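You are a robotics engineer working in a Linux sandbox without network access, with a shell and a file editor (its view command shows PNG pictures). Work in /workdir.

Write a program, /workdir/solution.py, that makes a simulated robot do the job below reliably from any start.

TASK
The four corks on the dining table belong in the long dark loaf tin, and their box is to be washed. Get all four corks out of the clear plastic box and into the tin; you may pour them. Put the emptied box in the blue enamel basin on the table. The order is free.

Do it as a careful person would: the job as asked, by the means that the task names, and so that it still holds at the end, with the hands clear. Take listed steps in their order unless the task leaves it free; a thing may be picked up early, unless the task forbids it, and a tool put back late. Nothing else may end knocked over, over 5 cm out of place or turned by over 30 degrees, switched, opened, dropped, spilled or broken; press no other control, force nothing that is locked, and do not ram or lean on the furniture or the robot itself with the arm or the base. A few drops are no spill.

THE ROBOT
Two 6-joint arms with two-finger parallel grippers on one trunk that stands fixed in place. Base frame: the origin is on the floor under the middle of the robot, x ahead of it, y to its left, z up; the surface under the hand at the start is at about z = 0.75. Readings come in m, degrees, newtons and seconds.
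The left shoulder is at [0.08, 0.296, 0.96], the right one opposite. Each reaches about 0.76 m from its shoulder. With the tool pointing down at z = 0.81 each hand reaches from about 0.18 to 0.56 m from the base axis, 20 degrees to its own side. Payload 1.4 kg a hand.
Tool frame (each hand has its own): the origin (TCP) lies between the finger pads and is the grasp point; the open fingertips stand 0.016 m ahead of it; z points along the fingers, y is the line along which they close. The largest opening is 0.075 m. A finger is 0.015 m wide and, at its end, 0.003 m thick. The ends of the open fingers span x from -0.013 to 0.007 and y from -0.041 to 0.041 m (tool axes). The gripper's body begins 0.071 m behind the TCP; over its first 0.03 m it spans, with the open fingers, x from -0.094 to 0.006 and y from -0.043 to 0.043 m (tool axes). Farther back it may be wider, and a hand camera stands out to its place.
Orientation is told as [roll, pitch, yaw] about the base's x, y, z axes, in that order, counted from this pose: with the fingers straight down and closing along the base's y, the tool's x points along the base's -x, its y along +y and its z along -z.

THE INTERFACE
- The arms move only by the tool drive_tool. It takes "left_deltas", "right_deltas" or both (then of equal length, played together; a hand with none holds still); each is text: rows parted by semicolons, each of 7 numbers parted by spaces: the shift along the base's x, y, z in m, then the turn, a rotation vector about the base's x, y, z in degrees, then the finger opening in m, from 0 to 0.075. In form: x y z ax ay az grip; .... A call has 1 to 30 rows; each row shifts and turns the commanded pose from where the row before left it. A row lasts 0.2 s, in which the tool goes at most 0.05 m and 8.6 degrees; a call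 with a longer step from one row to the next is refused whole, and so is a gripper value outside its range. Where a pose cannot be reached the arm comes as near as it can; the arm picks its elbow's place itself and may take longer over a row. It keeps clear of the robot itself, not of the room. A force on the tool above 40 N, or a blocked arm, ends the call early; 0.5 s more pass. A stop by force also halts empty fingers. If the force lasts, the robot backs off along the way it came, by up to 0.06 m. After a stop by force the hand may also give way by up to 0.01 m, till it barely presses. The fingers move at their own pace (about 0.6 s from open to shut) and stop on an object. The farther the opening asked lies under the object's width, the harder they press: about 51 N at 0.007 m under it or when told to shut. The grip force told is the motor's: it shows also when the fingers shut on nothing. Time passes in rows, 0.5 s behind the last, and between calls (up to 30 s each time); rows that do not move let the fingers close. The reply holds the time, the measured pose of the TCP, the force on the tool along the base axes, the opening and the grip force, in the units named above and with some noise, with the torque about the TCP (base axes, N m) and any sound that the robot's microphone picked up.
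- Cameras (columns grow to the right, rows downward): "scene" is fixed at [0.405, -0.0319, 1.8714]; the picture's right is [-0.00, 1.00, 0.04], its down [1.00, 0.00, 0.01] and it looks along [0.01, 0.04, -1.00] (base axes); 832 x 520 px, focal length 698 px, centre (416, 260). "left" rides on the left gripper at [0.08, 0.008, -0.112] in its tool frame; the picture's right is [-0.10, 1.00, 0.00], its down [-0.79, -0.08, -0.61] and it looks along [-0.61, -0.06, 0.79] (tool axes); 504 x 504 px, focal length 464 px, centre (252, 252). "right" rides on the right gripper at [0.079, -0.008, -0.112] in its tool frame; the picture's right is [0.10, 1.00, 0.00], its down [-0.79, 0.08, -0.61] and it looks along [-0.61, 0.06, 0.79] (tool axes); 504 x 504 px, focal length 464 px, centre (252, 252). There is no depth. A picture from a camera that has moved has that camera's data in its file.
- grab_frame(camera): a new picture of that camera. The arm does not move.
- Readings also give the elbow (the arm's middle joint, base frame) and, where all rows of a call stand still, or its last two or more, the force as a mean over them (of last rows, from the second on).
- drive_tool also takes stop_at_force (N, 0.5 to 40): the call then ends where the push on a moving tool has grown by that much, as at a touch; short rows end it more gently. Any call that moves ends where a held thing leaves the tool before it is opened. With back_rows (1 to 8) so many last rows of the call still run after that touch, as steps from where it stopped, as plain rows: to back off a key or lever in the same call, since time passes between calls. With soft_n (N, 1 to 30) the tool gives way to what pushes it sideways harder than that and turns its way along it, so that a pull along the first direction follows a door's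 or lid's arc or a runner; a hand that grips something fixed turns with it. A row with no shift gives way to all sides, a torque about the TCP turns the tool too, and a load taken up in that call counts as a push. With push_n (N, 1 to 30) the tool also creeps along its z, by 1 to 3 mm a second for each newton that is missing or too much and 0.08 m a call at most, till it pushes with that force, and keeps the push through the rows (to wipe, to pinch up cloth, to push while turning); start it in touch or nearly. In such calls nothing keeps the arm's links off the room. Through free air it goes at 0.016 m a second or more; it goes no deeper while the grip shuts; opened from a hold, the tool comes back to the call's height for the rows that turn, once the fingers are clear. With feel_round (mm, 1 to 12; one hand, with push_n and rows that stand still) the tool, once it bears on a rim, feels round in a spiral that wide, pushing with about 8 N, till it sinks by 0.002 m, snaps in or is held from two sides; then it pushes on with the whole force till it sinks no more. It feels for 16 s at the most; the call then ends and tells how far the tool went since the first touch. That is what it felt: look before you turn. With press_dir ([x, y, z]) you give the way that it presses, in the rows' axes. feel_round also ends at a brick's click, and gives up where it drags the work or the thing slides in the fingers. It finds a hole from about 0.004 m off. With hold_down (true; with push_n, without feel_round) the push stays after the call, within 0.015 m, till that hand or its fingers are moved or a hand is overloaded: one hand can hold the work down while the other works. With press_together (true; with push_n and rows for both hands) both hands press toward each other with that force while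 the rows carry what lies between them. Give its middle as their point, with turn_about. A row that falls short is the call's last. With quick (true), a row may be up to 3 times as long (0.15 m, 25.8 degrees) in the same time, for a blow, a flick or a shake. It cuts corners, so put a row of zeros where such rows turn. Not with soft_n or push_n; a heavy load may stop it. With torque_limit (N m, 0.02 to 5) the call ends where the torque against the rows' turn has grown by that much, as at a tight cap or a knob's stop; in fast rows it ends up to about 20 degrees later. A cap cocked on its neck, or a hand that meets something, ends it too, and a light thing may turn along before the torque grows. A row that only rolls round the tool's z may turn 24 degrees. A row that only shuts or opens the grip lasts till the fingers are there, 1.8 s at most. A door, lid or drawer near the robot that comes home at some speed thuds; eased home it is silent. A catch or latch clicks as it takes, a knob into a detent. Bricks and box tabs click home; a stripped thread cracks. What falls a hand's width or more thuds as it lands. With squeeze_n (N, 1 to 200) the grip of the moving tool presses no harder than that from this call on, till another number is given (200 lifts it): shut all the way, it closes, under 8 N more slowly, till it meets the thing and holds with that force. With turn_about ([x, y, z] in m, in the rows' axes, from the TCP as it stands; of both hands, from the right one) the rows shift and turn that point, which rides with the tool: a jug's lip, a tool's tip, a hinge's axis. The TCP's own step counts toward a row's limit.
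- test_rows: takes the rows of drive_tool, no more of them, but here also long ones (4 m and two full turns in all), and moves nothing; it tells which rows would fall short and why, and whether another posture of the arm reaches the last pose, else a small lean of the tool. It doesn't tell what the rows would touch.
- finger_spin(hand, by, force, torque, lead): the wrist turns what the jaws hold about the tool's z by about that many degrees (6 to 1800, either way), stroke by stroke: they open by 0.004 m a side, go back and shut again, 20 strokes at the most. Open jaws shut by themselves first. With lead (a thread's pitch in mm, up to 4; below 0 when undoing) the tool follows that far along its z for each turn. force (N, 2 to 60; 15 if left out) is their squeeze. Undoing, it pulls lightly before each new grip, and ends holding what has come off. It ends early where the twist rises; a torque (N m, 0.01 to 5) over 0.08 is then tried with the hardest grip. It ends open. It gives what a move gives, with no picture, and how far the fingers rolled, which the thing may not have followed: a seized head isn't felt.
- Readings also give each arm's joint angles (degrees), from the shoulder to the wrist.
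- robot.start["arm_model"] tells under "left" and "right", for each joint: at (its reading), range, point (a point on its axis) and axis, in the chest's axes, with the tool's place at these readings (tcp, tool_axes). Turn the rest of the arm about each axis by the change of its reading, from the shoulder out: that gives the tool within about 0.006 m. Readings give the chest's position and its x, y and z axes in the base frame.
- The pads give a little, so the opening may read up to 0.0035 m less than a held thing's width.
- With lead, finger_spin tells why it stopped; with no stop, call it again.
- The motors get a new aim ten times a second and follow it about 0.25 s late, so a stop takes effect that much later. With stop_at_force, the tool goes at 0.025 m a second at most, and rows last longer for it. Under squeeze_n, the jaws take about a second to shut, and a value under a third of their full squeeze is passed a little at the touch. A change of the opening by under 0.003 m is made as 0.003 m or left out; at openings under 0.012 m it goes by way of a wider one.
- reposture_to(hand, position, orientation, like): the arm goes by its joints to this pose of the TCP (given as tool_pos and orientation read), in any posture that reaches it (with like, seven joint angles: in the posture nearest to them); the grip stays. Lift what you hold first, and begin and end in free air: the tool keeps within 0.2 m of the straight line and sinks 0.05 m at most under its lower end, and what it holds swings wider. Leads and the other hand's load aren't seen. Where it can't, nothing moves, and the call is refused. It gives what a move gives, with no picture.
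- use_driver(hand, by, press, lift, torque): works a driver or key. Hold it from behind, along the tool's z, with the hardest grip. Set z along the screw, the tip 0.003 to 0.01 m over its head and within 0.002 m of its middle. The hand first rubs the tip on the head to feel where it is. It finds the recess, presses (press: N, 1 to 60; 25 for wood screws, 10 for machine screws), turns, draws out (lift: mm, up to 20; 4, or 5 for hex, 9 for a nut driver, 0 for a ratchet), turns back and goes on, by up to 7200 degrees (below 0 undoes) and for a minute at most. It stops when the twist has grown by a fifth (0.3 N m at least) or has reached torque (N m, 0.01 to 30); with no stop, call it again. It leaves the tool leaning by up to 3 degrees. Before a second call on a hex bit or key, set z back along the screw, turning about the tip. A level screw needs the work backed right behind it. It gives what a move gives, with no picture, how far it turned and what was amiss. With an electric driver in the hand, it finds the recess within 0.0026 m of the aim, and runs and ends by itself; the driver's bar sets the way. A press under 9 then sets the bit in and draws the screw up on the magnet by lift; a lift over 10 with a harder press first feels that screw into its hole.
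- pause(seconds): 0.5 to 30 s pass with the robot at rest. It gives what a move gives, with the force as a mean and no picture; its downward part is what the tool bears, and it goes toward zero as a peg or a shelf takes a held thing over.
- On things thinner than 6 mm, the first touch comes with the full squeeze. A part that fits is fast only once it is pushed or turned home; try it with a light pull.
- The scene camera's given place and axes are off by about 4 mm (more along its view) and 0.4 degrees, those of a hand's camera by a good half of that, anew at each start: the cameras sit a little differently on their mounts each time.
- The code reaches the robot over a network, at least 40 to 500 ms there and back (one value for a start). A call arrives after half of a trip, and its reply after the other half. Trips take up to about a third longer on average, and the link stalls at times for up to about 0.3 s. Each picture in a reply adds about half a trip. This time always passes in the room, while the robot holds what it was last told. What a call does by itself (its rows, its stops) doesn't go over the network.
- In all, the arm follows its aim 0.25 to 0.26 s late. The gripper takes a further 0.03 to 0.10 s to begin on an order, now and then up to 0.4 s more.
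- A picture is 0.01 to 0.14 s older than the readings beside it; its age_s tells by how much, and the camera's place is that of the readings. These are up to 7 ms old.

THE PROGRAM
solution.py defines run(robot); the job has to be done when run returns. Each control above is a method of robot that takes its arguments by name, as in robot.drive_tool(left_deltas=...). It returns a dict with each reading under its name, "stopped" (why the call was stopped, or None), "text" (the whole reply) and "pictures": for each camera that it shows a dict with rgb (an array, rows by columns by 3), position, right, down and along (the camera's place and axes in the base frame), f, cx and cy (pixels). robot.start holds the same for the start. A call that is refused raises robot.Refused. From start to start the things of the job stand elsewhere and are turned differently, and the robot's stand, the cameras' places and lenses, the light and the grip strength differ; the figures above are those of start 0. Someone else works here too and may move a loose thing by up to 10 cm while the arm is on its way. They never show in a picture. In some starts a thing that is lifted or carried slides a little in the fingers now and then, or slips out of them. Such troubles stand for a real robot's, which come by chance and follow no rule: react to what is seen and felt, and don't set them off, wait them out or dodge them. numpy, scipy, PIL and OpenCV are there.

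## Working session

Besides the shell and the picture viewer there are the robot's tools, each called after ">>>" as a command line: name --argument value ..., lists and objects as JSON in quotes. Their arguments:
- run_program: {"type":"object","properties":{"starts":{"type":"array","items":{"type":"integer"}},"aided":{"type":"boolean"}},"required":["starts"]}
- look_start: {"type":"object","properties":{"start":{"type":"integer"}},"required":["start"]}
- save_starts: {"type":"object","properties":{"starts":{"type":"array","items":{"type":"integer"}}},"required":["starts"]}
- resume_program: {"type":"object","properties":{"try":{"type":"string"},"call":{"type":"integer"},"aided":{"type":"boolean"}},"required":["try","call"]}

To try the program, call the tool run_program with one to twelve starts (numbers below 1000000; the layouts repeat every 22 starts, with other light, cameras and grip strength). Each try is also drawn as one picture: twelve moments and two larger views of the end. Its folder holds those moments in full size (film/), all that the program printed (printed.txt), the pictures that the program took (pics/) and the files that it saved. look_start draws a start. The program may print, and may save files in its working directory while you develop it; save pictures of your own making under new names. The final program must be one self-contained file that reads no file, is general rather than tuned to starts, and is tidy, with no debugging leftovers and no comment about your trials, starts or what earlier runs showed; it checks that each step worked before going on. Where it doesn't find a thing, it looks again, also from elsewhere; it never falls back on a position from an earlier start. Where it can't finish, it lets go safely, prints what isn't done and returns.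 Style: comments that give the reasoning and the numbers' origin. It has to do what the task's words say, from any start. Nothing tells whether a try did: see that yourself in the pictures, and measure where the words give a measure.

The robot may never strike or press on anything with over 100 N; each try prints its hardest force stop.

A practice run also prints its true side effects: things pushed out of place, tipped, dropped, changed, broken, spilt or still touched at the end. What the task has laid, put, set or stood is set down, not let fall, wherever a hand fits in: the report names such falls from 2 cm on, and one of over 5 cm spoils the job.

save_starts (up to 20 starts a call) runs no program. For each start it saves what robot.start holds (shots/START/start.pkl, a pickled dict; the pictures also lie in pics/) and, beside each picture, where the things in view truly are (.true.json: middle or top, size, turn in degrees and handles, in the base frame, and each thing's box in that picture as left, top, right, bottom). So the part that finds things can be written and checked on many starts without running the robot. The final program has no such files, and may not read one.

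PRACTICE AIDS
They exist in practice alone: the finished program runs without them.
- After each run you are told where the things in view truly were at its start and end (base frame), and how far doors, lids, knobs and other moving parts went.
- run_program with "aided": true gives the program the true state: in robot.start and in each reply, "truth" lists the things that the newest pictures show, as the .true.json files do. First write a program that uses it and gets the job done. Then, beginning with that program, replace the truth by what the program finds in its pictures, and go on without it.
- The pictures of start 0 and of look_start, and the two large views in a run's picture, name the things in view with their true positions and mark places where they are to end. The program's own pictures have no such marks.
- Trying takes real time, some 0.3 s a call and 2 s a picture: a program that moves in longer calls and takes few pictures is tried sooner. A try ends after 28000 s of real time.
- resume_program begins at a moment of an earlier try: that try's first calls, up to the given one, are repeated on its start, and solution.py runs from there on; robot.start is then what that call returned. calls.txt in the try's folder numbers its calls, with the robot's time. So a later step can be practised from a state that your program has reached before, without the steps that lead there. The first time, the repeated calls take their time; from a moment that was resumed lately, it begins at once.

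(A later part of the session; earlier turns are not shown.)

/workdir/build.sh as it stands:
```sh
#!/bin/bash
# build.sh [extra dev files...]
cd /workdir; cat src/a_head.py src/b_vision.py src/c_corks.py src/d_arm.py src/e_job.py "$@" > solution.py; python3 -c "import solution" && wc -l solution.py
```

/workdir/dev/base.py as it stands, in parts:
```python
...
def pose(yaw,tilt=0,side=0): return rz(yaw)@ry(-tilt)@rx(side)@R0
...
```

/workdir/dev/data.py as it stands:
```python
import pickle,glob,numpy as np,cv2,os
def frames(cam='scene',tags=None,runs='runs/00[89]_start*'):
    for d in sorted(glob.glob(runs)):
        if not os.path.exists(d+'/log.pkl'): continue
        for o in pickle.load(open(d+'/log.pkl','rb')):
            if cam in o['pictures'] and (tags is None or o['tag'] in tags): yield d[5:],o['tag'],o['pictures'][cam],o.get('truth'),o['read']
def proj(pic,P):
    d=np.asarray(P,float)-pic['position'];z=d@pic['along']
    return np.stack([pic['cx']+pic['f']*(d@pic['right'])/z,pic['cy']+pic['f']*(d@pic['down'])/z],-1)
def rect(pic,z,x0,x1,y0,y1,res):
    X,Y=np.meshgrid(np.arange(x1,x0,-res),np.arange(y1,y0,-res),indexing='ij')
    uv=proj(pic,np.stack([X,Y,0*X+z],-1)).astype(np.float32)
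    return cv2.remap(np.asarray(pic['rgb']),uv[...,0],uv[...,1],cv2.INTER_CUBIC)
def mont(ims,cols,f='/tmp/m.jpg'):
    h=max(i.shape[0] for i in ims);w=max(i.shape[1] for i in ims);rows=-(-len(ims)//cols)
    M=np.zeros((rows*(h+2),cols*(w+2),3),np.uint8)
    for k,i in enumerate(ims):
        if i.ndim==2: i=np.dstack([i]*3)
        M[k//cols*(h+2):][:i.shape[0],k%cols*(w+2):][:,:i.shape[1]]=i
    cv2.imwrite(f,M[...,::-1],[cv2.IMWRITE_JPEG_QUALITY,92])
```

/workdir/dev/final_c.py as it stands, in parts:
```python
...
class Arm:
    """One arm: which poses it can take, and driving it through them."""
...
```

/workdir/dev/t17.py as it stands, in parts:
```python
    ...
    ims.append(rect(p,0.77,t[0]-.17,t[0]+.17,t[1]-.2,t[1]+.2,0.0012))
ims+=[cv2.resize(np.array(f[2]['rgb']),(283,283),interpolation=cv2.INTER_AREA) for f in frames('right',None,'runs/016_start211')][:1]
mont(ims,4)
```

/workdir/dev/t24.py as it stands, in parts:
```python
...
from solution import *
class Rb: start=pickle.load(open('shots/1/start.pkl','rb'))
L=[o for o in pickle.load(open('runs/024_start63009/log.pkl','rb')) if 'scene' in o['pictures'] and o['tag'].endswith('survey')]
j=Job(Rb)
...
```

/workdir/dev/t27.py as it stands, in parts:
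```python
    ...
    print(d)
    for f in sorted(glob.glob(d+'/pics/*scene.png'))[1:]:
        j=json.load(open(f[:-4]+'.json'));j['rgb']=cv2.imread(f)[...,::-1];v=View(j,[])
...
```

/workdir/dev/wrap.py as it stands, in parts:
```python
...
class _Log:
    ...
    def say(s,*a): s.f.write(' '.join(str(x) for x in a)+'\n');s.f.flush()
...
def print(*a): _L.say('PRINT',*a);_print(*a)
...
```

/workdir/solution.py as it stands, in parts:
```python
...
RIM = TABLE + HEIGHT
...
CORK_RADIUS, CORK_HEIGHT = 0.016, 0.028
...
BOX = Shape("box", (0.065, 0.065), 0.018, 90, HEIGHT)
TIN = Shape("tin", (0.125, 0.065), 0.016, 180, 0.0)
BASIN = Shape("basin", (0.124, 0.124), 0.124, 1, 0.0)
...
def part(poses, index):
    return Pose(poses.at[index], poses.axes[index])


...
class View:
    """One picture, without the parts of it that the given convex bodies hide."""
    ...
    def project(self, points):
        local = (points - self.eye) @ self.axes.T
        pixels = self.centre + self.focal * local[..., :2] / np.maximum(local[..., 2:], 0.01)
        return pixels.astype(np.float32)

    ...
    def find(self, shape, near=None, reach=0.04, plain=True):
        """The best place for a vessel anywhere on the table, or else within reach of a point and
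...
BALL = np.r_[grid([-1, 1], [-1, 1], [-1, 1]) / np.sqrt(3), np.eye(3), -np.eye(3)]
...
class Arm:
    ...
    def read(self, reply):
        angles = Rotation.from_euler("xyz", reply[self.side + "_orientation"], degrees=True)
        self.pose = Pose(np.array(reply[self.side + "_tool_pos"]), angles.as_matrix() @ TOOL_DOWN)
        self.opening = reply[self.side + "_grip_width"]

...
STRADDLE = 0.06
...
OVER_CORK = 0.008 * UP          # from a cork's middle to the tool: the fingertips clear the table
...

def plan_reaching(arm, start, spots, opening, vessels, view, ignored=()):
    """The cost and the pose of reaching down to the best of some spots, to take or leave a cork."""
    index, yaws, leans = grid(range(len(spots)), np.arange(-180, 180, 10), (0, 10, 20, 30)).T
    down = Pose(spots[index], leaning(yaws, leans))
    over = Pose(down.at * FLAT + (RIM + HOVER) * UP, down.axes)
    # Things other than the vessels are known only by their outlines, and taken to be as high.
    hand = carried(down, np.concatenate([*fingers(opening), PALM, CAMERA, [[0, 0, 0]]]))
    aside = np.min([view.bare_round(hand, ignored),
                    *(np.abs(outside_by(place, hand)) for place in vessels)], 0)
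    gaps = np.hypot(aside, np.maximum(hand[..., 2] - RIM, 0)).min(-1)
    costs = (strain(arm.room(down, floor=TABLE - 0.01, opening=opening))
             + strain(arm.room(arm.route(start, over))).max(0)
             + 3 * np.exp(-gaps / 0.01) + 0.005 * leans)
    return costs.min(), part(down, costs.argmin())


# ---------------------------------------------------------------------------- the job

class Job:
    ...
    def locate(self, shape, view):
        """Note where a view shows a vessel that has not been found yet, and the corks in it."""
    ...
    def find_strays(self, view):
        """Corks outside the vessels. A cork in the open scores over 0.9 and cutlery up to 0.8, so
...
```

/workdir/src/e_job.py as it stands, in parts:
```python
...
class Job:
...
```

>>> run_program --starts '[88011,88012,88013,88014,88015,88016,88017,88018,88019,88020,88021]'

```text
start 88011: the program ran to its end; ended at 109 s after 48 calls; force stops 0; side effects: none; picture: runs/027_start88011/film.png
truly, at the start (base frame, m): cork middle [0.45, 0.01, 0.768], turned 90.0 degrees; loaf tin middle [0.442, -0.18, 0.785], turned 100.0 degrees; cork middle [0.45, 0.07, 0.768], turned 90.0 degrees; cork middle [0.39, 0.01, 0.768], turned 90.0 degrees; cork middle [0.39, 0.07, 0.768], turned 90.0 degrees; food box middle [0.42, 0.04, 0.785], turned 90.0 degrees; enamel basin middle [0.44, 0.3, 0.786], turned 90.0 degrees; pepper shaker middle [0.6, -0.21, 0.792], turned 90.0 degrees; salt shaker middle [0.6, -0.27, 0.792], turned 90.0 degrees
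truly, at the end (base frame, m): cork middle [0.435, -0.245, 0.768], turned 112.0 degrees; loaf tin middle [0.442, -0.18, 0.785], turned 100.0 degrees; cork middle [0.413, -0.181, 0.768], turned -46.0 degrees; cork middle [0.46, -0.272, 0.768], turned -95.0 degrees; cork middle [0.474, -0.215, 0.768], turned -24.0 degrees; food box middle [0.437, 0.299, 0.809], turned 112.0 degrees; enamel basin middle [0.44, 0.3, 0.786], turned 90.0 degrees; napkin middle [0.36, -0.55, 0.752], its own corners [[0.436, -0.627, 0.751], [0.437, -0.62, 0.752], [0.431, -0.622, 0.753], [0.43, -0.623, 0.754]], 26% lying open; fork middle [0.5, -0.53, 0.752], turned 90.0 degrees
Done: the corks are in the tin and the box is in the basin.

start 88012: the program ran to its end; ended at 107 s after 46 calls; force stops 0; side effects: none; picture: runs/027_start88012/film.png
truly, at the start (base frame, m): cork middle [0.45, 0.06, 0.768], turned 90.0 degrees; loaf tin middle [0.316, -0.163, 0.785], turned 128.0 degrees; cork middle [0.45, 0.12, 0.768], turned 90.0 degrees; cork middle [0.39, 0.06, 0.768], turned 90.0 degrees; cork middle [0.39, 0.12, 0.768], turned 90.0 degrees; food box middle [0.42, 0.09, 0.785], turned 90.0 degrees; enamel basin middle [0.44, 0.35, 0.786], turned 90.0 degrees; pepper shaker middle [0.6, -0.16, 0.792], turned 90.0 degrees; salt shaker middle [0.6, -0.22, 0.792], turned 90.0 degrees
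truly, at the end (base frame, m): cork middle [0.283, -0.072, 0.768], turned 142.0 degrees; loaf tin middle [0.316, -0.163, 0.785], turned 128.0 degrees; cork middle [0.29, -0.134, 0.768], turned -139.0 degrees; cork middle [0.237, -0.107, 0.768], turned -134.0 degrees; cork middle [0.273, -0.106, 0.772], turned -9.0 degrees; food box middle [0.439, 0.358, 0.809], turned 68.0 degrees; enamel basin middle [0.44, 0.35, 0.786], turned 90.0 degrees; napkin middle [0.36, -0.5, 0.752], its own corners [[0.436, -0.577, 0.751], [0.437, -0.57, 0.752], [0.431, -0.572, 0.753], [0.43, -0.573, 0.754]], 26% lying open; fork middle [0.5, -0.48, 0.752], turned 90.0 degrees
Done: the corks are in the tin and the box is in the basin.

start 88013: the program ran to its end; ended at 100 s after 48 calls; force stops 0; side effects: none; picture: runs/027_start88013/film.png
truly, at the start (base frame, m): cork middle [0.5, 0.06, 0.768], turned 90.0 degrees; loaf tin middle [0.393, -0.139, 0.785], turned -96.0 degrees; cork middle [0.5, 0.12, 0.768], turned 90.0 degrees; cork middle [0.44, 0.06, 0.768], turned 90.0 degrees; cork middle [0.44, 0.12, 0.768], turned 90.0 degrees; food box middle [0.47, 0.09, 0.785], turned 90.0 degrees; enamel basin middle [0.49, 0.35, 0.786], turned 90.0 degrees
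truly, at the end (base frame, m): cork middle [0.386, -0.171, 0.768], turned 13.0 degrees; loaf tin middle [0.393, -0.139, 0.785], turned -96.0 degrees; cork middle [0.413, -0.233, 0.768], turned -83.0 degrees; cork middle [0.42, -0.17, 0.768], turned -102.0 degrees; cork middle [0.366, -0.23, 0.768], turned -8.0 degrees; food box middle [0.485, 0.35, 0.809], turned 107.0 degrees; enamel basin middle [0.49, 0.35, 0.786], turned 90.0 degrees; napkin middle [0.41, -0.5, 0.752], its own corners [[0.486, -0.577, 0.751], [0.487, -0.57, 0.752], [0.481, -0.572, 0.753], [0.48, -0.573, 0.754]], 26% lying open; fork middle [0.55, -0.48, 0.752], turned 90.0 degrees
Done: the corks are in the tin and the box is in the basin.

start 88014: the program ran to its end; ended at 200 s after 92 calls; force stops 0; side effects: none; picture: runs/027_start88014/film.png
truly, at the start (base frame, m): cork middle [0.55, 0.01, 0.768], turned 90.0 degrees; loaf tin middle [0.426, -0.284, 0.785], turned -13.0 degrees; cork middle [0.55, 0.07, 0.768], turned 90.0 degrees; cork middle [0.49, 0.01, 0.768], turned 90.0 degrees; cork middle [0.49, 0.07, 0.768], turned 90.0 degrees; food box middle [0.52, 0.04, 0.785], turned 90.0 degrees; enamel basin middle [0.54, 0.3, 0.786], turned 90.0 degrees
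truly, at the end (base frame, m): cork middle [0.405, -0.308, 0.768], turned -75.0 degrees; loaf tin middle [0.426, -0.284, 0.785], turned -13.0 degrees; cork middle [0.44, -0.313, 0.768], turned -131.0 degrees; cork middle [0.407, -0.313, 0.796], turned -3.0 degrees; cork middle [0.513, -0.294, 0.768], turned 25.0 degrees; food box middle [0.541, 0.294, 0.809], turned 89.0 degrees; enamel basin middle [0.54, 0.3, 0.786], turned 90.0 degrees; napkin middle [0.46, -0.55, 0.752], its own corners [[0.536, -0.627, 0.751], [0.537, -0.62, 0.752], [0.532, -0.622, 0.753], [0.53, -0.623, 0.754]], 26% lying open
Not done: only 3 of the 4 corks can be made out in the tin.

start 88015: the program ran to its end; ended at 106 s after 48 calls; force stops 0; side effects: none; picture: runs/027_start88015/film.png
truly, at the start (base frame, m): cork middle [0.45, 0.06, 0.768], turned 90.0 degrees; loaf tin middle [0.382, -0.221, 0.785], turned 62.0 degrees; cork middle [0.45, 0.12, 0.768], turned 90.0 degrees; cork middle [0.39, 0.06, 0.768], turned 90.0 degrees; cork middle [0.39, 0.12, 0.768], turned 90.0 degrees; food box middle [0.42, 0.09, 0.785], turned 90.0 degrees; enamel basin middle [0.44, 0.35, 0.786], turned 90.0 degrees; pepper shaker middle [0.6, -0.16, 0.792], turned 90.0 degrees; salt shaker middle [0.6, -0.22, 0.792], turned 90.0 degrees
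truly, at the end (base frame, m): cork middle [0.374, -0.28, 0.768], turned 69.0 degrees; loaf tin middle [0.382, -0.221, 0.785], turned 62.0 degrees; cork middle [0.377, -0.158, 0.768], turned -43.0 degrees; cork middle [0.335, -0.293, 0.768], turned 150.0 degrees; cork middle [0.396, -0.254, 0.768], turned 85.0 degrees; food box middle [0.438, 0.342, 0.809], turned 90.0 degrees; enamel basin middle [0.44, 0.35, 0.786], turned 90.0 degrees; napkin middle [0.36, -0.5, 0.752], its own corners [[0.436, -0.577, 0.751], [0.437, -0.57, 0.752], [0.432, -0.572, 0.753], [0.43, -0.573, 0.754]], 26% lying open; fork middle [0.5, -0.48, 0.752], turned 90.0 degrees
Done: the corks are in the tin and the box is in the basin.

start 88016: the program ran to its end; ended at 117 s after 46 calls; force stops 0; side effects: none; picture: runs/027_start88016/film.png
truly, at the start (base frame, m): cork middle [0.5, -0.04, 0.768], turned 90.0 degrees; loaf tin middle [0.431, -0.301, 0.785], turned 105.0 degrees; cork middle [0.5, 0.02, 0.768], turned 90.0 degrees; cork middle [0.44, -0.04, 0.768], turned 90.0 degrees; cork middle [0.44, 0.02, 0.768], turned 90.0 degrees; food box middle [0.47, -0.01, 0.785], turned 90.0 degrees; enamel basin middle [0.49, 0.25, 0.786], turned 90.0 degrees; pepper shaker middle [0.65, -0.26, 0.792], turned 90.0 degrees; salt shaker middle [0.65, -0.32, 0.792], turned 90.0 degrees
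truly, at the end (base frame, m): cork middle [0.448, -0.248, 0.768], turned 178.0 degrees; loaf tin middle [0.431, -0.301, 0.785], turned 105.0 degrees; cork middle [0.395, -0.267, 0.768], turned -136.0 degrees; cork middle [0.412, -0.244, 0.768], turned 27.0 degrees; cork middle [0.391, -0.219, 0.768], turned 126.0 degrees; food box middle [0.498, 0.25, 0.809], turned 93.0 degrees; enamel basin middle [0.49, 0.251, 0.786], turned 89.0 degrees; napkin middle [0.41, -0.6, 0.752], its own corners [[0.486, -0.677, 0.751], [0.487, -0.67, 0.752], [0.482, -0.672, 0.753], [0.48, -0.673, 0.754]], 26% lying open; fork middle [0.55, -0.58, 0.752], turned 90.0 degrees
Done: the corks are in the tin and the box is in the basin.

start 88017: the program ran to its end; ended at 98 s after 48 calls; force stops 0; side effects: none; picture: runs/027_start88017/film.png
truly, at the start (base frame, m): cork middle [0.45, 0.01, 0.768], turned 90.0 degrees; loaf tin middle [0.399, -0.194, 0.785], turned -133.0 degrees; cork middle [0.45, 0.07, 0.768], turned 90.0 degrees; cork middle [0.39, 0.01, 0.768], turned 90.0 degrees; cork middle [0.39, 0.07, 0.768], turned 90.0 degrees; food box middle [0.42, 0.04, 0.785], turned 90.0 degrees; enamel basin middle [0.44, 0.3, 0.786], turned 90.0 degrees; pepper shaker middle [0.6, -0.21, 0.792], turned 90.0 degrees; salt shaker middle [0.6, -0.27, 0.792], turned 90.0 degrees
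truly, at the end (base frame, m): cork middle [0.422, -0.21, 0.768], turned -14.0 degrees; loaf tin middle [0.398, -0.193, 0.785], turned -134.0 degrees; cork middle [0.351, -0.272, 0.768], turned -70.0 degrees; cork middle [0.398, -0.234, 0.768], turned 12.0 degrees; cork middle [0.367, -0.247, 0.768], turned 62.0 degrees; food box middle [0.443, 0.294, 0.809], turned 102.0 degrees; enamel basin middle [0.44, 0.3, 0.786], turned 90.0 degrees; napkin middle [0.36, -0.55, 0.752], its own corners [[0.436, -0.627, 0.751], [0.437, -0.62, 0.752], [0.432, -0.622, 0.753], [0.43, -0.623, 0.754]], 26% lying open; fork middle [0.5, -0.53, 0.752], turned 90.0 degrees
Done: the corks are in the tin and the box is in the basin.

start 88018: the program ran to its end; ended at 103 s after 49 calls; force stops 0; side effects: none; picture: runs/027_start88018/film.png
truly, at the start (base frame, m): cork middle [0.5, 0.06, 0.768], turned 90.0 degrees; loaf tin middle [0.437, -0.102, 0.785], turned 1.0 degrees; cork middle [0.5, 0.12, 0.768], turned 90.0 degrees; cork middle [0.44, 0.06, 0.768], turned 90.0 degrees; cork middle [0.44, 0.12, 0.768], turned 90.0 degrees; food box middle [0.47, 0.09, 0.785], turned 90.0 degrees; enamel basin middle [0.49, 0.35, 0.786], turned 90.0 degrees
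truly, at the end (base frame, m): cork middle [0.446, -0.123, 0.768], turned 14.0 degrees; loaf tin middle [0.437, -0.102, 0.785], turned 1.0 degrees; cork middle [0.505, -0.09, 0.768], turned 5.0 degrees; cork middle [0.477, -0.103, 0.768], turned -128.0 degrees; cork middle [0.53, -0.076, 0.768], turned 171.0 degrees; food box middle [0.495, 0.354, 0.809], turned 115.0 degrees; enamel basin middle [0.487, 0.353, 0.786], turned 86.0 degrees; napkin middle [0.41, -0.5, 0.752], its own corners [[0.486, -0.577, 0.751], [0.487, -0.57, 0.752], [0.482, -0.572, 0.753], [0.48, -0.573, 0.754]], 26% lying open; fork middle [0.55, -0.48, 0.752], turned 90.0 degrees
Done: the corks are in the tin and the box is in the basin.

start 88019: the program ran to its end; ended at 110 s after 47 calls; force stops 0; side effects: none; picture: runs/027_start88019/film.png
truly, at the start (base frame, m): cork middle [0.5, -0.04, 0.768], turned 90.0 degrees; loaf tin middle [0.48, -0.324, 0.785], turned -86.0 degrees; cork middle [0.5, 0.02, 0.768], turned 90.0 degrees; cork middle [0.44, -0.04, 0.768], turned 90.0 degrees; cork middle [0.44, 0.02, 0.768], turned 90.0 degrees; food box middle [0.47, -0.01, 0.785], turned 90.0 degrees; enamel basin middle [0.49, 0.25, 0.786], turned 90.0 degrees
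truly, at the end (base frame, m): cork middle [0.457, -0.382, 0.775], turned 96.0 degrees; loaf tin middle [0.48, -0.324, 0.785], turned -86.0 degrees; cork middle [0.491, -0.326, 0.768], turned -135.0 degrees; cork middle [0.471, -0.414, 0.774], turned -154.0 degrees; cork middle [0.507, -0.41, 0.768], turned 87.0 degrees; food box middle [0.487, 0.24, 0.809], turned 92.0 degrees; enamel basin middle [0.49, 0.25, 0.786], turned 90.0 degrees; napkin middle [0.41, -0.6, 0.752], its own corners [[0.486, -0.677, 0.751], [0.487, -0.67, 0.752], [0.482, -0.672, 0.753], [0.48, -0.673, 0.754]], 26% lying open; fork middle [0.55, -0.58, 0.752], turned 90.0 degrees
Done: the corks are in the tin and the box is in the basin.

start 88020: the program ran to its end; ended at 114 s after 48 calls; force stops 0; side effects: none; picture: runs/027_start88020/film.png
truly, at the start (base frame, m): cork middle [0.5, 0.01, 0.768], turned 90.0 degrees; loaf tin middle [0.399, -0.183, 0.785], turned 91.0 degrees; cork middle [0.5, 0.07, 0.768], turned 90.0 degrees; cork middle [0.44, 0.01, 0.768], turned 90.0 degrees; cork middle [0.44, 0.07, 0.768], turned 90.0 degrees; food box middle [0.47, 0.04, 0.785], turned 90.0 degrees; enamel basin middle [0.49, 0.3, 0.786], turned 90.0 degrees
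truly, at the end (base frame, m): cork middle [0.368, -0.235, 0.768], turned -5.0 degrees; loaf tin middle [0.399, -0.183, 0.785], turned 91.0 degrees; cork middle [0.426, -0.188, 0.775], turned -130.0 degrees; cork middle [0.432, -0.265, 0.768], turned 166.0 degrees; cork middle [0.41, -0.242, 0.768], turned 48.0 degrees; food box middle [0.493, 0.299, 0.809], turned 87.0 degrees; enamel basin middle [0.49, 0.3, 0.786], turned 90.0 degrees; napkin middle [0.41, -0.55, 0.752], its own corners [[0.486, -0.627, 0.751], [0.487, -0.62, 0.752], [0.481, -0.622, 0.753], [0.48, -0.623, 0.754]], 26% lying open; fork middle [0.55, -0.53, 0.752], turned 90.0 degrees
Done: the corks are in the tin and the box is in the basin.

start 88021: the program ran to its end; ended at 103 s after 50 calls; force stops 0; side effects: none; picture: runs/027_start88021/film.png
truly, at the start (base frame, m): cork middle [0.55, 0.01, 0.768], turned 90.0 degrees; loaf tin middle [0.452, -0.246, 0.785], turned 156.0 degrees; cork middle [0.55, 0.07, 0.768], turned 90.0 degrees; cork middle [0.49, 0.01, 0.768], turned 90.0 degrees; cork middle [0.49, 0.07, 0.768], turned 90.0 degrees; food box middle [0.52, 0.04, 0.785], turned 90.0 degrees; enamel basin middle [0.54, 0.3, 0.786], turned 90.0 degrees
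truly, at the end (base frame, m): cork middle [0.501, -0.294, 0.768], turned 166.0 degrees; loaf tin middle [0.452, -0.246, 0.785], turned 156.0 degrees; cork middle [0.527, -0.304, 0.768], turned -21.0 degrees; cork middle [0.419, -0.261, 0.768], turned 138.0 degrees; cork middle [0.427, -0.227, 0.768], turned -48.0 degrees; food box middle [0.539, 0.302, 0.809], turned 110.0 degrees; enamel basin middle [0.54, 0.3, 0.786], turned 90.0 degrees; napkin middle [0.46, -0.55, 0.752], its own corners [[0.536, -0.627, 0.751], [0.537, -0.62, 0.752], [0.531, -0.622, 0.753], [0.53, -0.623, 0.754]], 26% lying open
Done: the corks are in the tin and the box is in the basin.
```

>>> run_program --starts '[88000,88001,88002,88003,88004,88005,88006,88007,88008,88009,88010]'

```text
start 88000: the program ran to its end; ended at 105 s after 49 calls; force stops 0; side effects: none; picture: runs/028_start88000/film.png
truly, at the start (base frame, m): cork middle [0.5, 0.06, 0.768], turned 90.0 degrees; loaf tin middle [0.476, -0.185, 0.785], turned 49.0 degrees; cork middle [0.5, 0.12, 0.768], turned 90.0 degrees; cork middle [0.44, 0.06, 0.768], turned 90.0 degrees; cork middle [0.44, 0.12, 0.768], turned 90.0 degrees; food box middle [0.47, 0.09, 0.785], turned 90.0 degrees; enamel basin middle [0.49, 0.35, 0.786], turned 90.0 degrees; napkin middle [0.41, -0.5, 0.752], its own corners [[0.486, -0.577, 0.751], [0.487, -0.57, 0.752], [0.481, -0.572, 0.753], [0.48, -0.573, 0.754]], 26% lying open; fork middle [0.55, -0.48, 0.752], turned 90.0 degrees
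truly, at the end (base frame, m): cork middle [0.489, -0.205, 0.768], turned -49.0 degrees; loaf tin middle [0.475, -0.184, 0.785], turned 49.0 degrees; cork middle [0.441, -0.18, 0.768], turned 81.0 degrees; cork middle [0.535, -0.161, 0.768], turned 66.0 degrees; cork middle [0.447, -0.25, 0.768], turned 104.0 degrees; food box middle [0.485, 0.351, 0.809], turned 92.0 degrees; enamel basin middle [0.49, 0.35, 0.786], turned 90.0 degrees; napkin middle [0.41, -0.5, 0.752], its own corners [[0.486, -0.577, 0.751], [0.487, -0.57, 0.752], [0.481, -0.572, 0.753], [0.48, -0.573, 0.754]], 26% lying open; fork middle [0.55, -0.48, 0.752], turned 90.0 degrees
Done: the corks are in the tin and the box is in the basin.

start 88001: the program ran to its end; ended at 104 s after 46 calls; force stops 0; side effects: none; picture: runs/028_start88001/film.png
truly, at the start (base frame, m): cork middle [0.55, -0.04, 0.768], turned 90.0 degrees; loaf tin middle [0.444, -0.312, 0.785], turned 9.0 degrees; cork middle [0.55, 0.02, 0.768], turned 90.0 degrees; cork middle [0.49, -0.04, 0.768], turned 90.0 degrees; cork middle [0.49, 0.02, 0.768], turned 90.0 degrees; food box middle [0.52, -0.01, 0.785], turned 90.0 degrees; enamel basin middle [0.54, 0.25, 0.786], turned 90.0 degrees
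truly, at the end (base frame, m): cork middle [0.428, -0.35, 0.791], turned 109.0 degrees; loaf tin middle [0.444, -0.312, 0.785], turned 9.0 degrees; cork middle [0.451, -0.34, 0.768], turned -43.0 degrees; cork middle [0.372, -0.352, 0.768], turned 89.0 degrees; cork middle [0.408, -0.338, 0.768], turned 39.0 degrees; food box middle [0.54, 0.241, 0.808], turned 90.0 degrees; enamel basin middle [0.54, 0.25, 0.786], turned 90.0 degrees; napkin middle [0.46, -0.6, 0.752], its own corners [[0.536, -0.677, 0.751], [0.537, -0.67, 0.752], [0.531, -0.672, 0.753], [0.53, -0.673, 0.754]], 26% lying open
Done: the corks are in the tin and the box is in the basin.

start 88002: the program ran to its end; ended at 103 s after 46 calls; force stops 0; side effects: none; picture: runs/028_start88002/film.png
truly, at the start (base frame, m): cork middle [0.5, 0.01, 0.768], turned 90.0 degrees; loaf tin middle [0.383, -0.192, 0.785], turned -161.0 degrees; cork middle [0.5, 0.07, 0.768], turned 90.0 degrees; cork middle [0.44, 0.01, 0.768], turned 90.0 degrees; cork middle [0.44, 0.07, 0.768], turned 90.0 degrees; food box middle [0.47, 0.04, 0.785], turned 90.0 degrees; enamel basin middle [0.49, 0.3, 0.786], turned 90.0 degrees
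truly, at the end (base frame, m): cork middle [0.395, -0.161, 0.768], turned 104.0 degrees; loaf tin middle [0.383, -0.192, 0.785], turned -161.0 degrees; cork middle [0.36, -0.184, 0.768], turned -83.0 degrees; cork middle [0.38, -0.224, 0.768], turned 150.0 degrees; cork middle [0.316, -0.185, 0.768], turned 9.0 degrees; food box middle [0.495, 0.292, 0.809], turned 101.0 degrees; enamel basin middle [0.49, 0.299, 0.786], turned 91.0 degrees; napkin middle [0.41, -0.55, 0.752], its own corners [[0.486, -0.627, 0.751], [0.487, -0.62, 0.752], [0.482, -0.622, 0.753], [0.48, -0.623, 0.754]], 26% lying open; fork middle [0.55, -0.53, 0.752], turned 90.0 degrees
Done: the corks are in the tin and the box is in the basin.

start 88003: the program ran to its end; ended at 113 s after 53 calls; force stops 0; side effects: none; picture: runs/028_start88003/film.png
truly, at the start (base frame, m): cork middle [0.5, 0.01, 0.768], turned 90.0 degrees; loaf tin middle [0.432, -0.296, 0.785], turned 91.0 degrees; cork middle [0.5, 0.07, 0.768], turned 90.0 degrees; cork middle [0.44, 0.01, 0.768], turned 90.0 degrees; cork middle [0.44, 0.07, 0.768], turned 90.0 degrees; food box middle [0.47, 0.04, 0.785], turned 90.0 degrees; enamel basin middle [0.49, 0.3, 0.786], turned 90.0 degrees; pepper shaker middle [0.65, -0.21, 0.792], turned 90.0 degrees; salt shaker middle [0.65, -0.27, 0.792], turned 90.0 degrees
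truly, at the end (base frame, m): cork middle [0.415, -0.319, 0.768], turned -37.0 degrees; loaf tin middle [0.432, -0.296, 0.785], turned 91.0 degrees; cork middle [0.454, -0.37, 0.768], turned -172.0 degrees; cork middle [0.425, -0.383, 0.768], turned -94.0 degrees; cork middle [0.443, -0.34, 0.768], turned 164.0 degrees; food box middle [0.496, 0.302, 0.809], turned 108.0 degrees; enamel basin middle [0.49, 0.3, 0.786], turned 90.0 degrees; napkin middle [0.41, -0.55, 0.752], its own corners [[0.486, -0.627, 0.751], [0.487, -0.62, 0.752], [0.482, -0.622, 0.753], [0.48, -0.623, 0.754]], 26% lying open; fork middle [0.55, -0.53, 0.752], turned 90.0 degrees
Done: the corks are in the tin and the box is in the basin.

start 88004: the program ran to its end; ended at 112 s after 47 calls; force stops 0; side effects: none; picture: runs/028_start88004/film.png
truly, at the start (base frame, m): cork middle [0.55, -0.04, 0.768], turned 90.0 degrees; loaf tin middle [0.46, -0.306, 0.785], turned -111.0 degrees; cork middle [0.55, 0.02, 0.768], turned 90.0 degrees; cork middle [0.49, -0.04, 0.768], turned 90.0 degrees; cork middle [0.49, 0.02, 0.768], turned 90.0 degrees; food box middle [0.52, -0.01, 0.785], turned 90.0 degrees; enamel basin middle [0.54, 0.25, 0.786], turned 90.0 degrees
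truly, at the end (base frame, m): cork middle [0.416, -0.383, 0.768], turned -53.0 degrees; loaf tin middle [0.46, -0.306, 0.785], turned -111.0 degrees; cork middle [0.473, -0.344, 0.768], turned 174.0 degrees; cork middle [0.437, -0.336, 0.768], turned -178.0 degrees; cork middle [0.455, -0.389, 0.768], turned 68.0 degrees; food box middle [0.536, 0.248, 0.809], turned 90.0 degrees; enamel basin middle [0.54, 0.25, 0.786], turned 90.0 degrees; napkin middle [0.46, -0.6, 0.752], its own corners [[0.536, -0.677, 0.751], [0.537, -0.67, 0.752], [0.532, -0.672, 0.753], [0.53, -0.673, 0.754]], 26% lying open
Done: the corks are in the tin and the box is in the basin.

start 88005: the program ran to its end; ended at 110 s after 49 calls; force stops 0; side effects: none; picture: runs/028_start88005/film.png
truly, at the start (base frame, m): cork middle [0.5, 0.01, 0.768], turned 90.0 degrees; loaf tin middle [0.362, -0.2, 0.785], turned 38.0 degrees; cork middle [0.5, 0.07, 0.768], turned 90.0 degrees; cork middle [0.44, 0.01, 0.768], turned 90.0 degrees; cork middle [0.44, 0.07, 0.768], turned 90.0 degrees; food box middle [0.47, 0.04, 0.785], turned 90.0 degrees; enamel basin middle [0.49, 0.3, 0.786], turned 90.0 degrees
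truly, at the end (base frame, m): cork middle [0.412, -0.128, 0.768], turned -65.0 degrees; loaf tin middle [0.362, -0.2, 0.785], turned 38.0 degrees; cork middle [0.443, -0.151, 0.768], turned -122.0 degrees; cork middle [0.315, -0.202, 0.768], turned -173.0 degrees; cork middle [0.35, -0.186, 0.768], turned 92.0 degrees; food box middle [0.496, 0.298, 0.809], turned 110.0 degrees; enamel basin middle [0.49, 0.3, 0.786], turned 90.0 degrees; napkin middle [0.41, -0.55, 0.752], its own corners [[0.486, -0.627, 0.751], [0.487, -0.62, 0.752], [0.481, -0.622, 0.753], [0.48, -0.623, 0.754]], 26% lying open; fork middle [0.55, -0.53, 0.752], turned 90.0 degrees
Done: the corks are in the tin and the box is in the basin.

start 88006: the program ran to its end; ended at 109 s after 48 calls; force stops 0; side effects: none; picture: runs/028_start88006/film.png
truly, at the start (base frame, m): cork middle [0.45, 0.01, 0.768], turned 90.0 degrees; loaf tin middle [0.424, -0.242, 0.785], turned -122.0 degrees; cork middle [0.45, 0.07, 0.768], turned 90.0 degrees; cork middle [0.39, 0.01, 0.768], turned 90.0 degrees; cork middle [0.39, 0.07, 0.768], turned 90.0 degrees; food box middle [0.42, 0.04, 0.785], turned 90.0 degrees; enamel basin middle [0.44, 0.3, 0.786], turned 90.0 degrees; pepper shaker middle [0.6, -0.21, 0.792], turned 90.0 degrees
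truly, at the end (base frame, m): cork middle [0.394, -0.286, 0.768], turned 2.0 degrees; loaf tin middle [0.424, -0.242, 0.785], turned -122.0 degrees; cork middle [0.419, -0.265, 0.768], turned -167.0 degrees; cork middle [0.384, -0.322, 0.768], turned 67.0 degrees; cork middle [0.417, -0.307, 0.768], turned 45.0 degrees; food box middle [0.443, 0.294, 0.809], turned 90.0 degrees; enamel basin middle [0.44, 0.3, 0.786], turned 90.0 degrees; napkin middle [0.36, -0.55, 0.752], its own corners [[0.436, -0.627, 0.751], [0.437, -0.62, 0.752], [0.432, -0.622, 0.753], [0.43, -0.623, 0.754]], 26% lying open; fork middle [0.5, -0.53, 0.752], turned 90.0 degrees
Done: the corks are in the tin and the box is in the basin.

start 88007: the program ran to its end; ended at 104 s after 47 calls; force stops 0; side effects: none; picture: runs/028_start88007/film.png
truly, at the start (base frame, m): cork middle [0.55, 0.06, 0.768], turned 90.0 degrees; loaf tin middle [0.46, -0.287, 0.785], turned 177.0 degrees; cork middle [0.55, 0.12, 0.768], turned 90.0 degrees; cork middle [0.49, 0.06, 0.768], turned 90.0 degrees; cork middle [0.49, 0.12, 0.768], turned 90.0 degrees; food box middle [0.52, 0.09, 0.785], turned 90.0 degrees; enamel basin middle [0.54, 0.35, 0.786], turned 90.0 degrees
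truly, at the end (base frame, m): cork middle [0.48, -0.317, 0.768], turned -106.0 degrees; loaf tin middle [0.46, -0.287, 0.785], turned 177.0 degrees; cork middle [0.484, -0.267, 0.768], turned -112.0 degrees; cork middle [0.386, -0.317, 0.768], turned 79.0 degrees; cork middle [0.412, -0.298, 0.768], turned 37.0 degrees; food box middle [0.544, 0.351, 0.809], turned 86.0 degrees; enamel basin middle [0.54, 0.349, 0.786], turned 91.0 degrees; napkin middle [0.46, -0.5, 0.752], its own corners [[0.536, -0.577, 0.751], [0.537, -0.57, 0.752], [0.532, -0.572, 0.753], [0.53, -0.573, 0.754]], 26% lying open
Done: the corks are in the tin and the box is in the basin.

start 88008: the program ran to its end; ended at 189 s after 85 calls; force stops 0; side effects: none; picture: runs/028_start88008/film.png
truly, at the start (base frame, m): cork middle [0.5, -0.04, 0.768], turned 90.0 degrees; loaf tin middle [0.409, -0.361, 0.785], turned -60.0 degrees; cork middle [0.5, 0.02, 0.768], turned 90.0 degrees; cork middle [0.44, -0.04, 0.768], turned 90.0 degrees; cork middle [0.44, 0.02, 0.768], turned 90.0 degrees; food box middle [0.47, -0.01, 0.785], turned 90.0 degrees; enamel basin middle [0.49, 0.25, 0.786], turned 90.0 degrees; pepper shaker middle [0.65, -0.26, 0.792], turned 90.0 degrees
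truly, at the end (base frame, m): cork middle [0.367, -0.324, 0.768], turned 2.0 degrees; loaf tin middle [0.407, -0.362, 0.785], turned -59.0 degrees; cork middle [0.429, -0.447, 0.768], turned -40.0 degrees; cork middle [0.404, -0.358, 0.768], turned 51.0 degrees; cork middle [0.419, -0.409, 0.768], turned -47.0 degrees; food box middle [0.492, 0.245, 0.809], turned 89.0 degrees; enamel basin middle [0.49, 0.25, 0.786], turned 90.0 degrees; napkin middle [0.41, -0.6, 0.752], its own corners [[0.486, -0.677, 0.751], [0.487, -0.67, 0.752], [0.482, -0.672, 0.753], [0.48, -0.673, 0.754]], 26% lying open; fork middle [0.55, -0.58, 0.752], turned 90.0 degrees
Setback: the fingers have missed the cork.
Setback: the fingers have missed the cork.
Done: the corks are in the tin and the box is in the basin.

start 88009: the program ran to its end; ended at 103 s after 48 calls; force stops 0; side effects: none; picture: runs/028_start88009/film.png
truly, at the start (base frame, m): cork middle [0.45, 0.01, 0.768], turned 90.0 degrees; loaf tin middle [0.413, -0.2, 0.785], turned 52.0 degrees; cork middle [0.45, 0.07, 0.768], turned 90.0 degrees; cork middle [0.39, 0.01, 0.768], turned 90.0 degrees; cork middle [0.39, 0.07, 0.768], turned 90.0 degrees; food box middle [0.42, 0.04, 0.785], turned 90.0 degrees; enamel basin middle [0.44, 0.3, 0.786], turned 90.0 degrees; pepper shaker middle [0.6, -0.21, 0.792], turned 90.0 degrees; salt shaker middle [0.6, -0.27, 0.792], turned 90.0 degrees
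truly, at the end (base frame, m): cork middle [0.363, -0.216, 0.768], turned -21.0 degrees; loaf tin middle [0.413, -0.2, 0.785], turned 52.0 degrees; cork middle [0.429, -0.234, 0.768], turned 10.0 degrees; cork middle [0.399, -0.267, 0.768], turned 157.0 degrees; cork middle [0.408, -0.204, 0.768], turned -173.0 degrees; food box middle [0.438, 0.305, 0.809], turned 102.0 degrees; enamel basin middle [0.44, 0.301, 0.786], turned 89.0 degrees; napkin middle [0.36, -0.55, 0.752], its own corners [[0.436, -0.627, 0.751], [0.437, -0.62, 0.752], [0.431, -0.622, 0.753], [0.43, -0.623, 0.754]], 26% lying open; fork middle [0.5, -0.53, 0.752], turned 90.0 degrees
Done: the corks are in the tin and the box is in the basin.

start 88010: the program ran to its end; ended at 111 s after 50 calls; force stops 0; side effects: none; picture: runs/028_start88010/film.png
truly, at the start (base frame, m): cork middle [0.5, 0.06, 0.768], turned 90.0 degrees; loaf tin middle [0.363, -0.153, 0.785], turned -122.0 degrees; cork middle [0.5, 0.12, 0.768], turned 90.0 degrees; cork middle [0.44, 0.06, 0.768], turned 90.0 degrees; cork middle [0.44, 0.12, 0.768], turned 90.0 degrees; food box middle [0.47, 0.09, 0.785], turned 90.0 degrees; enamel basin middle [0.49, 0.35, 0.786], turned 90.0 degrees
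truly, at the end (base frame, m): cork middle [0.326, -0.18, 0.768], turned -77.0 degrees; loaf tin middle [0.351, -0.148, 0.785], turned -127.0 degrees; cork middle [0.304, -0.229, 0.768], turned 47.0 degrees; cork middle [0.358, -0.187, 0.768], turned 53.0 degrees; cork middle [0.341, -0.217, 0.768], turned 46.0 degrees; food box middle [0.491, 0.34, 0.809], turned 93.0 degrees; enamel basin middle [0.49, 0.35, 0.786], turned 90.0 degrees; napkin middle [0.41, -0.5, 0.752], its own corners [[0.486, -0.577, 0.751], [0.487, -0.57, 0.752], [0.481, -0.572, 0.753], [0.48, -0.573, 0.754]], 26% lying open; fork middle [0.55, -0.48, 0.752], turned 90.0 degrees
Done: the corks are in the tin and the box is in the basin.
```

```bash
cd /workdir && cat > dev/t29.py <<'EOF'
import sys,json,glob,cv2,numpy as np
sys.path[:0]=['dev','.']
from solution import *
from data import *
ims=[]
for d,P in(('runs/028_start88008',[.41,-.36,.8]),('runs/028_start88010',[.38,-.1,.8])):
    fs=sorted(glob.glob(d+'/pics/*scene.png'))[1:];print(d)
    for k,f in enumerate(fs):
        j=json.load(open(f[:-4]+'.json'));j['rgb']=im=cv2.imread(f)[...,::-1];v=View(j,[]);t=v.find(TIN,np.array([*P[:2],RIM]),.07)
        print(f[-13:-10],(t.at[:2]*1000).round().astype(int).tolist(),round(t.yaw),round(t.fit,2),end=' | ')
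        if (k in(7,11,12,13) and '08' in d[-2:]) or (k in(0,3,4,5,6,7,8,9) and '10' in d[-2:]):
            c=v.project(np.array(P)).astype(int)+200;b=cv2.copyMakeBorder(im,200,200,200,200,0)
            x=cv2.resize(b[c[1]-125:c[1]+125,c[0]-125:c[0]+125],(270,270));cv2.putText(x,d[-5:]+' '+f[-13:-10],(3,14),0,.5,(255,255,0),1);ims.append(x)
    print()
mont(ims,4)
EOF
python3 dev/t29.py
```

```text
runs/028_start88008
004 [405, -375] 120 1.0 | 008 [405, -375] 120 1.0 | 010 [405, -374] 120 1.0 | 017 [404, -374] 122 0.8 | 019 [404, -374] 120 0.52 | 026 [406, -373] 120 0.76 | 028 [405, -374] 120 1.0 | 036 [405, -375] 120 1.0 | 040 [405, -375] 120 1.0 | 042 [405, -375] 120 1.0 | 049 [405, -375] 120 1.0 | 057 [405, -375] 120 1.0 | 071 [405, -375] 120 1.0 | 084 [405, -375] 120 1.0 | 096 [406, -375] 120 0.81 | 104 [403, -376] 120 1.0 | 
runs/028_start88010
004 [353, -161] 58 1.0 | 009 [353, -161] 58 1.0 | 011 [353, -161] 58 1.0 | 018 [354, -159] 58 0.86 | 020 [356, -160] 58 0.6 | 027 [341, -156] 52 0.85 | 029 [342, -157] 53 1.0 | 031 [342, -157] 53 1.0 | 040 [341, -157] 52 1.0 | 044 [341, -157] 52 1.0 | 046 [341, -156] 52 1.0 | 053 [341, -157] 52 1.0 | 060 [341, -157] 52 1.0 | 
```

View /tmp/m.jpg

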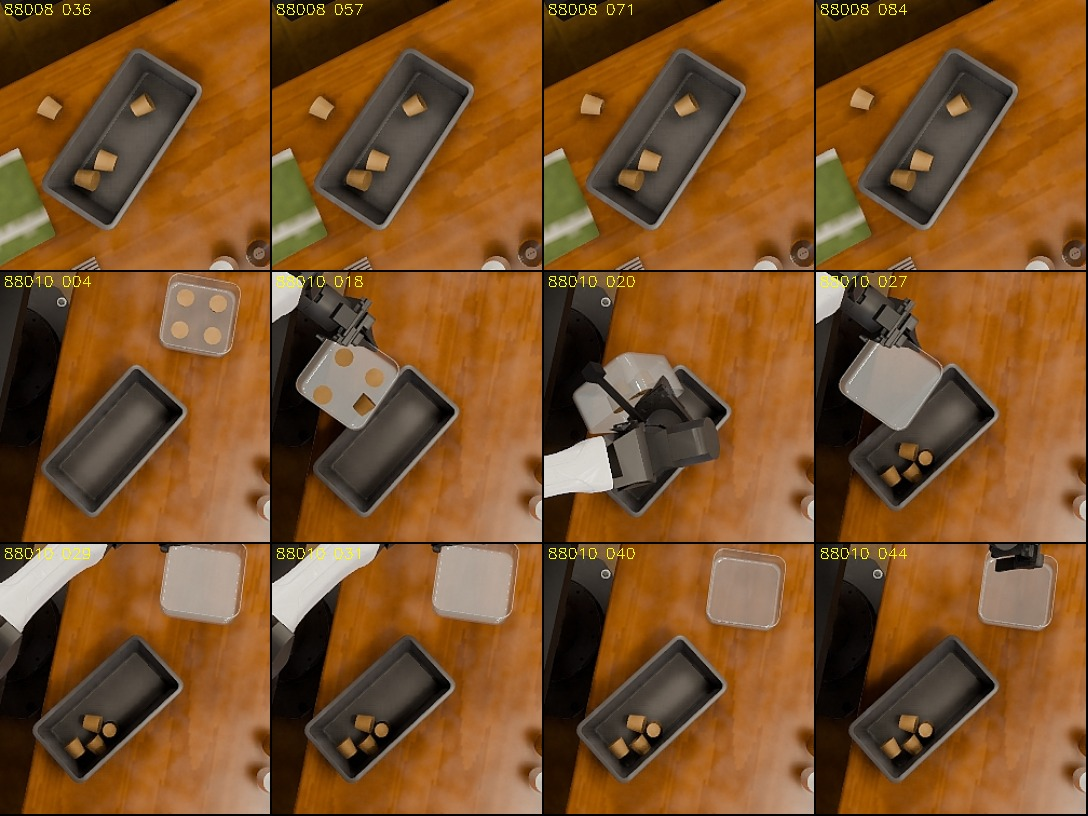

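```bash
cd /workdir && sed -n 44,62p runs/028_start88008/calls.txt | tr '\n' ';'; cat > dev/x5.py <<'EOF'

_init=Job.__init__
def init(self,r):
    _init(self,r);self.lookalikes=np.zeros((0,3))
Job.__init__=init
_drive=Arm.drive
def drive(self,*a,**k):
    if k.get('squeeze_n')==20: self.robot.grab_frame(camera=self.side);_L.say('AXES',self.pose.axes.round(2).tolist())
    _drive(self,*a,**k)
    if k.get('squeeze_n')==20: self.robot.grab_frame(camera=self.side)
Arm.drive=drive
EOF
./build.sh dev/wrap.py dev/x5.py
```

```text
44 100.6 s drive_tool;45 105.5 s drive_tool;46 105.6 s grab_frame;47 110.3 s drive_tool;48 112.0 s drive_tool;49 112.2 s grab_frame;50 114.0 s drive_tool;51 114.2 s grab_frame;52 115.9 s drive_tool;53 121.8 s drive_tool;54 123.5 s drive_tool;55 125.9 s drive_tool;56 128.8 s drive_tool;57 129.0 s grab_frame;58 133.8 s drive_tool;59 135.5 s drive_tool;60 135.7 s grab_frame;61 137.6 s drive_tool;62 137.8 s grab_frame;1073 solution.py
```

>>> resume_program --try "028_start88008" --call 45 --aided true

```text
start 88008: the program ran to its end; ended at 148 s after 21 calls; force stops 0; side effects: none; picture: runs/029_start88008/film.png
truly, at the start (base frame, m): cork middle [0.5, -0.04, 0.768], turned 90.0 degrees; loaf tin middle [0.409, -0.361, 0.785], turned -60.0 degrees; cork middle [0.5, 0.02, 0.768], turned 90.0 degrees; cork middle [0.44, -0.04, 0.768], turned 90.0 degrees; cork middle [0.44, 0.02, 0.768], turned 90.0 degrees; food box middle [0.47, -0.01, 0.785], turned 90.0 degrees; enamel basin middle [0.49, 0.25, 0.786], turned 90.0 degrees; pepper shaker middle [0.65, -0.26, 0.792], turned 90.0 degrees
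truly, at the end (base frame, m): cork middle [0.369, -0.323, 0.768], turned 1.0 degrees; loaf tin middle [0.409, -0.361, 0.785], turned -60.0 degrees; cork middle [0.431, -0.445, 0.768], turned -40.0 degrees; cork middle [0.3, -0.455, 0.764], turned -51.0 degrees; cork middle [0.422, -0.408, 0.768], turned -47.0 degrees; food box middle [0.492, 0.245, 0.809], turned 89.0 degrees; enamel basin middle [0.49, 0.25, 0.786], turned 90.0 degrees; napkin middle [0.41, -0.6, 0.752], its own corners [[0.486, -0.677, 0.751], [0.487, -0.67, 0.752], [0.482, -0.672, 0.753], [0.48, -0.673, 0.754]], 26% lying open; fork middle [0.55, -0.58, 0.752], turned 90.0 degrees
Setback: a cork lies out of reach.
Setback: a cork lies out of reach.
Setback: a cork lies out of reach.
Setback: the fingers have missed the cork.
Setback: a cork lies out of reach.
Setback: a cork lies out of reach.
Not done: only 0 of the 4 corks can be made out in the tin.
```

```bash
cd /workdir && grep -A1 "fetch_cork\|AXES\|find_strays" runs/029_start88008/log.txt | grep -v "^--\|pic" | sed 's/ti([^)]*) *//; s/ba([^)]*) *//; s/bo([^)]*) *//; s/co(\(369\|431\|422\)[^)]*) *//g' | sed -n '1,2p;7,24p' | cut -c1-150; python3 - <<'EOF'
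import sys,pickle;sys.path[:0]=['/workdir/dev']
from data import *
L=[o for o in pickle.load(open('/workdir/runs/029_start88008/log.pkl','rb')) if 'right' in o['pictures']]
mont([cv2.resize(np.array(o['pictures']['right']['rgb']),(280,280),interpolation=cv2.INTER_AREA) for o in L[:4]],4)
EOF
```

```text
      = find_strays [ 296 -469  764] [661 535 764] [708 535 764] [757 535 764]
PRINT Setback: a cork lies out of reach.
      = find_strays [ 296 -469  764] [661 535 764] [708 535 764] [757 535 764]
124.0 r fetch_cork/travel [ 298 -471  900] F [-2.1, 0.5, 0.8] w 0.0598   
        T co(305,-451,764|-65,82) 
125.8 r fetch_cork/settle [ 296 -469  852] F [-0.8, 0.0, 1.5] w 0.0598   
        T co(305,-451,764|-65,82) 
127.8 r fetch_cork/settle [ 320 -451  812] F [-0.1, -0.7, 1.5] w 0.0598   
        T co(305,-451,764|-65,82) 
129.6 r fetch_cork/settle [ 324 -450  772] F [-1.8, -1.1, 2.6] w 0.0598   
        T co(305,-451,764|-65,82) 
AXES [[-0.85, -0.18, 0.5], [-0.15, 0.98, 0.09], [-0.51, -0.0, -0.86]]
135.8 r fetch_cork [ 324 -450  771] F [0.0, 0.1, 0.9] w 0.0   
        T co(301,-455,764|-51,82) 
PRINT Setback: the fingers have missed the cork.
      = find_strays [ 292 -474  764] [661 535 764] [708 535 764] [757 535 764]
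PRINT Setback: a cork lies out of reach.
      = find_strays [ 292 -474  764] [661 535 764] [708 535 764] [757 535 764]
PRINT Setback: a cork lies out of reach.
      = find_strays [ 292 -474  764] [661 535 764] [708 535 764] [757 535 764]
```

View /tmp/m.jpg

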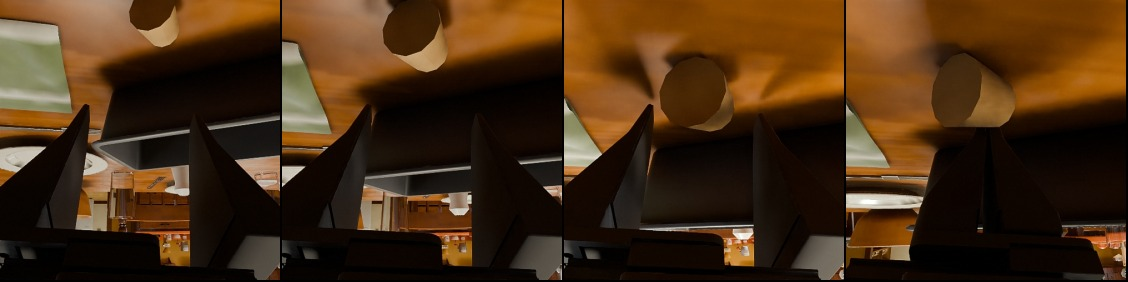

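```bash
cd /workdir && ./build.sh && cat > dev/t30.py <<'EOF'
import pickle,sys,glob,re
sys.path[:0]=['dev','.']
import solution
from solution import *
src=open('solution.py').read();f=src[src.index('def plan_reaching'):src.index('# ---------------------------------------------------------------------------- the job')]
exec(f.replace('(0, 10, 20, 30)','(-20,-10,0,10,20,30)').replace(' + 0.005 * leans','').replace('return costs.min(), part(down, costs.argmin())','return [round(float(costs[leans==l].min()),2) for l in (-20,-10,0,10,20,30)]').replace('def plan_reaching','def by_lean'))
class Rb: start=pickle.load(open('shots/1/start.pkl','rb'))
for d in('029_start88008','024_start200','024_start205','024_start63007','024_start63009','016_start211'):
    L=[o for o in pickle.load(open(f'runs/{d}/log.pkl','rb')) if 'scene' in o['pictures'] and o['tag'].endswith('survey')]
    o=L[0 if '029' in d else 2];j=Job(Rb);a=j.arms[0];a.aim=a.pose=a.rest
    j.overview=v=View(o['pictures']['scene'],[])
    for sh in(BASIN,TIN,BOX): j.locate(sh,v)
    j.lookalikes=np.zeros((0,3))
    for c in j.find_strays(v)[:1]: print(d,c.round(2),by_lean(a,a.aim,(c+OVER_CORK)[None],STRADDLE,j.places.values(),v,ignored=[c+1.8*CORK_RADIUS*BALL]))
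EOF
python3 dev/t30.py
```

```text
1014 solution.py
029_start88008 [ 0.3  -0.47  0.76] [1.45, 1.46, 1.37, 1.45, 1.43, 0.88]
024_start200 [ 0.29 -0.04  0.76] [0.98, 0.84, 0.59, 0.65, 0.77, 1.31]
024_start205 [ 0.41 -0.51  0.76] [2.91, 2.95, 2.62, 2.81, 2.82, 2.72]
024_start63007 [ 0.48 -0.07  0.76] [0.29, 0.29, 0.34, 0.32, 0.29, 0.28]
024_start63009 [ 0.46 -0.68  0.76] [103.87, 122.72, 224.4, 241.44, 121.55, 1.14]
016_start211 [0.35 0.02 0.76] [2.3, 1.01, 0.59, 0.58, 1.09, 2.2]
```

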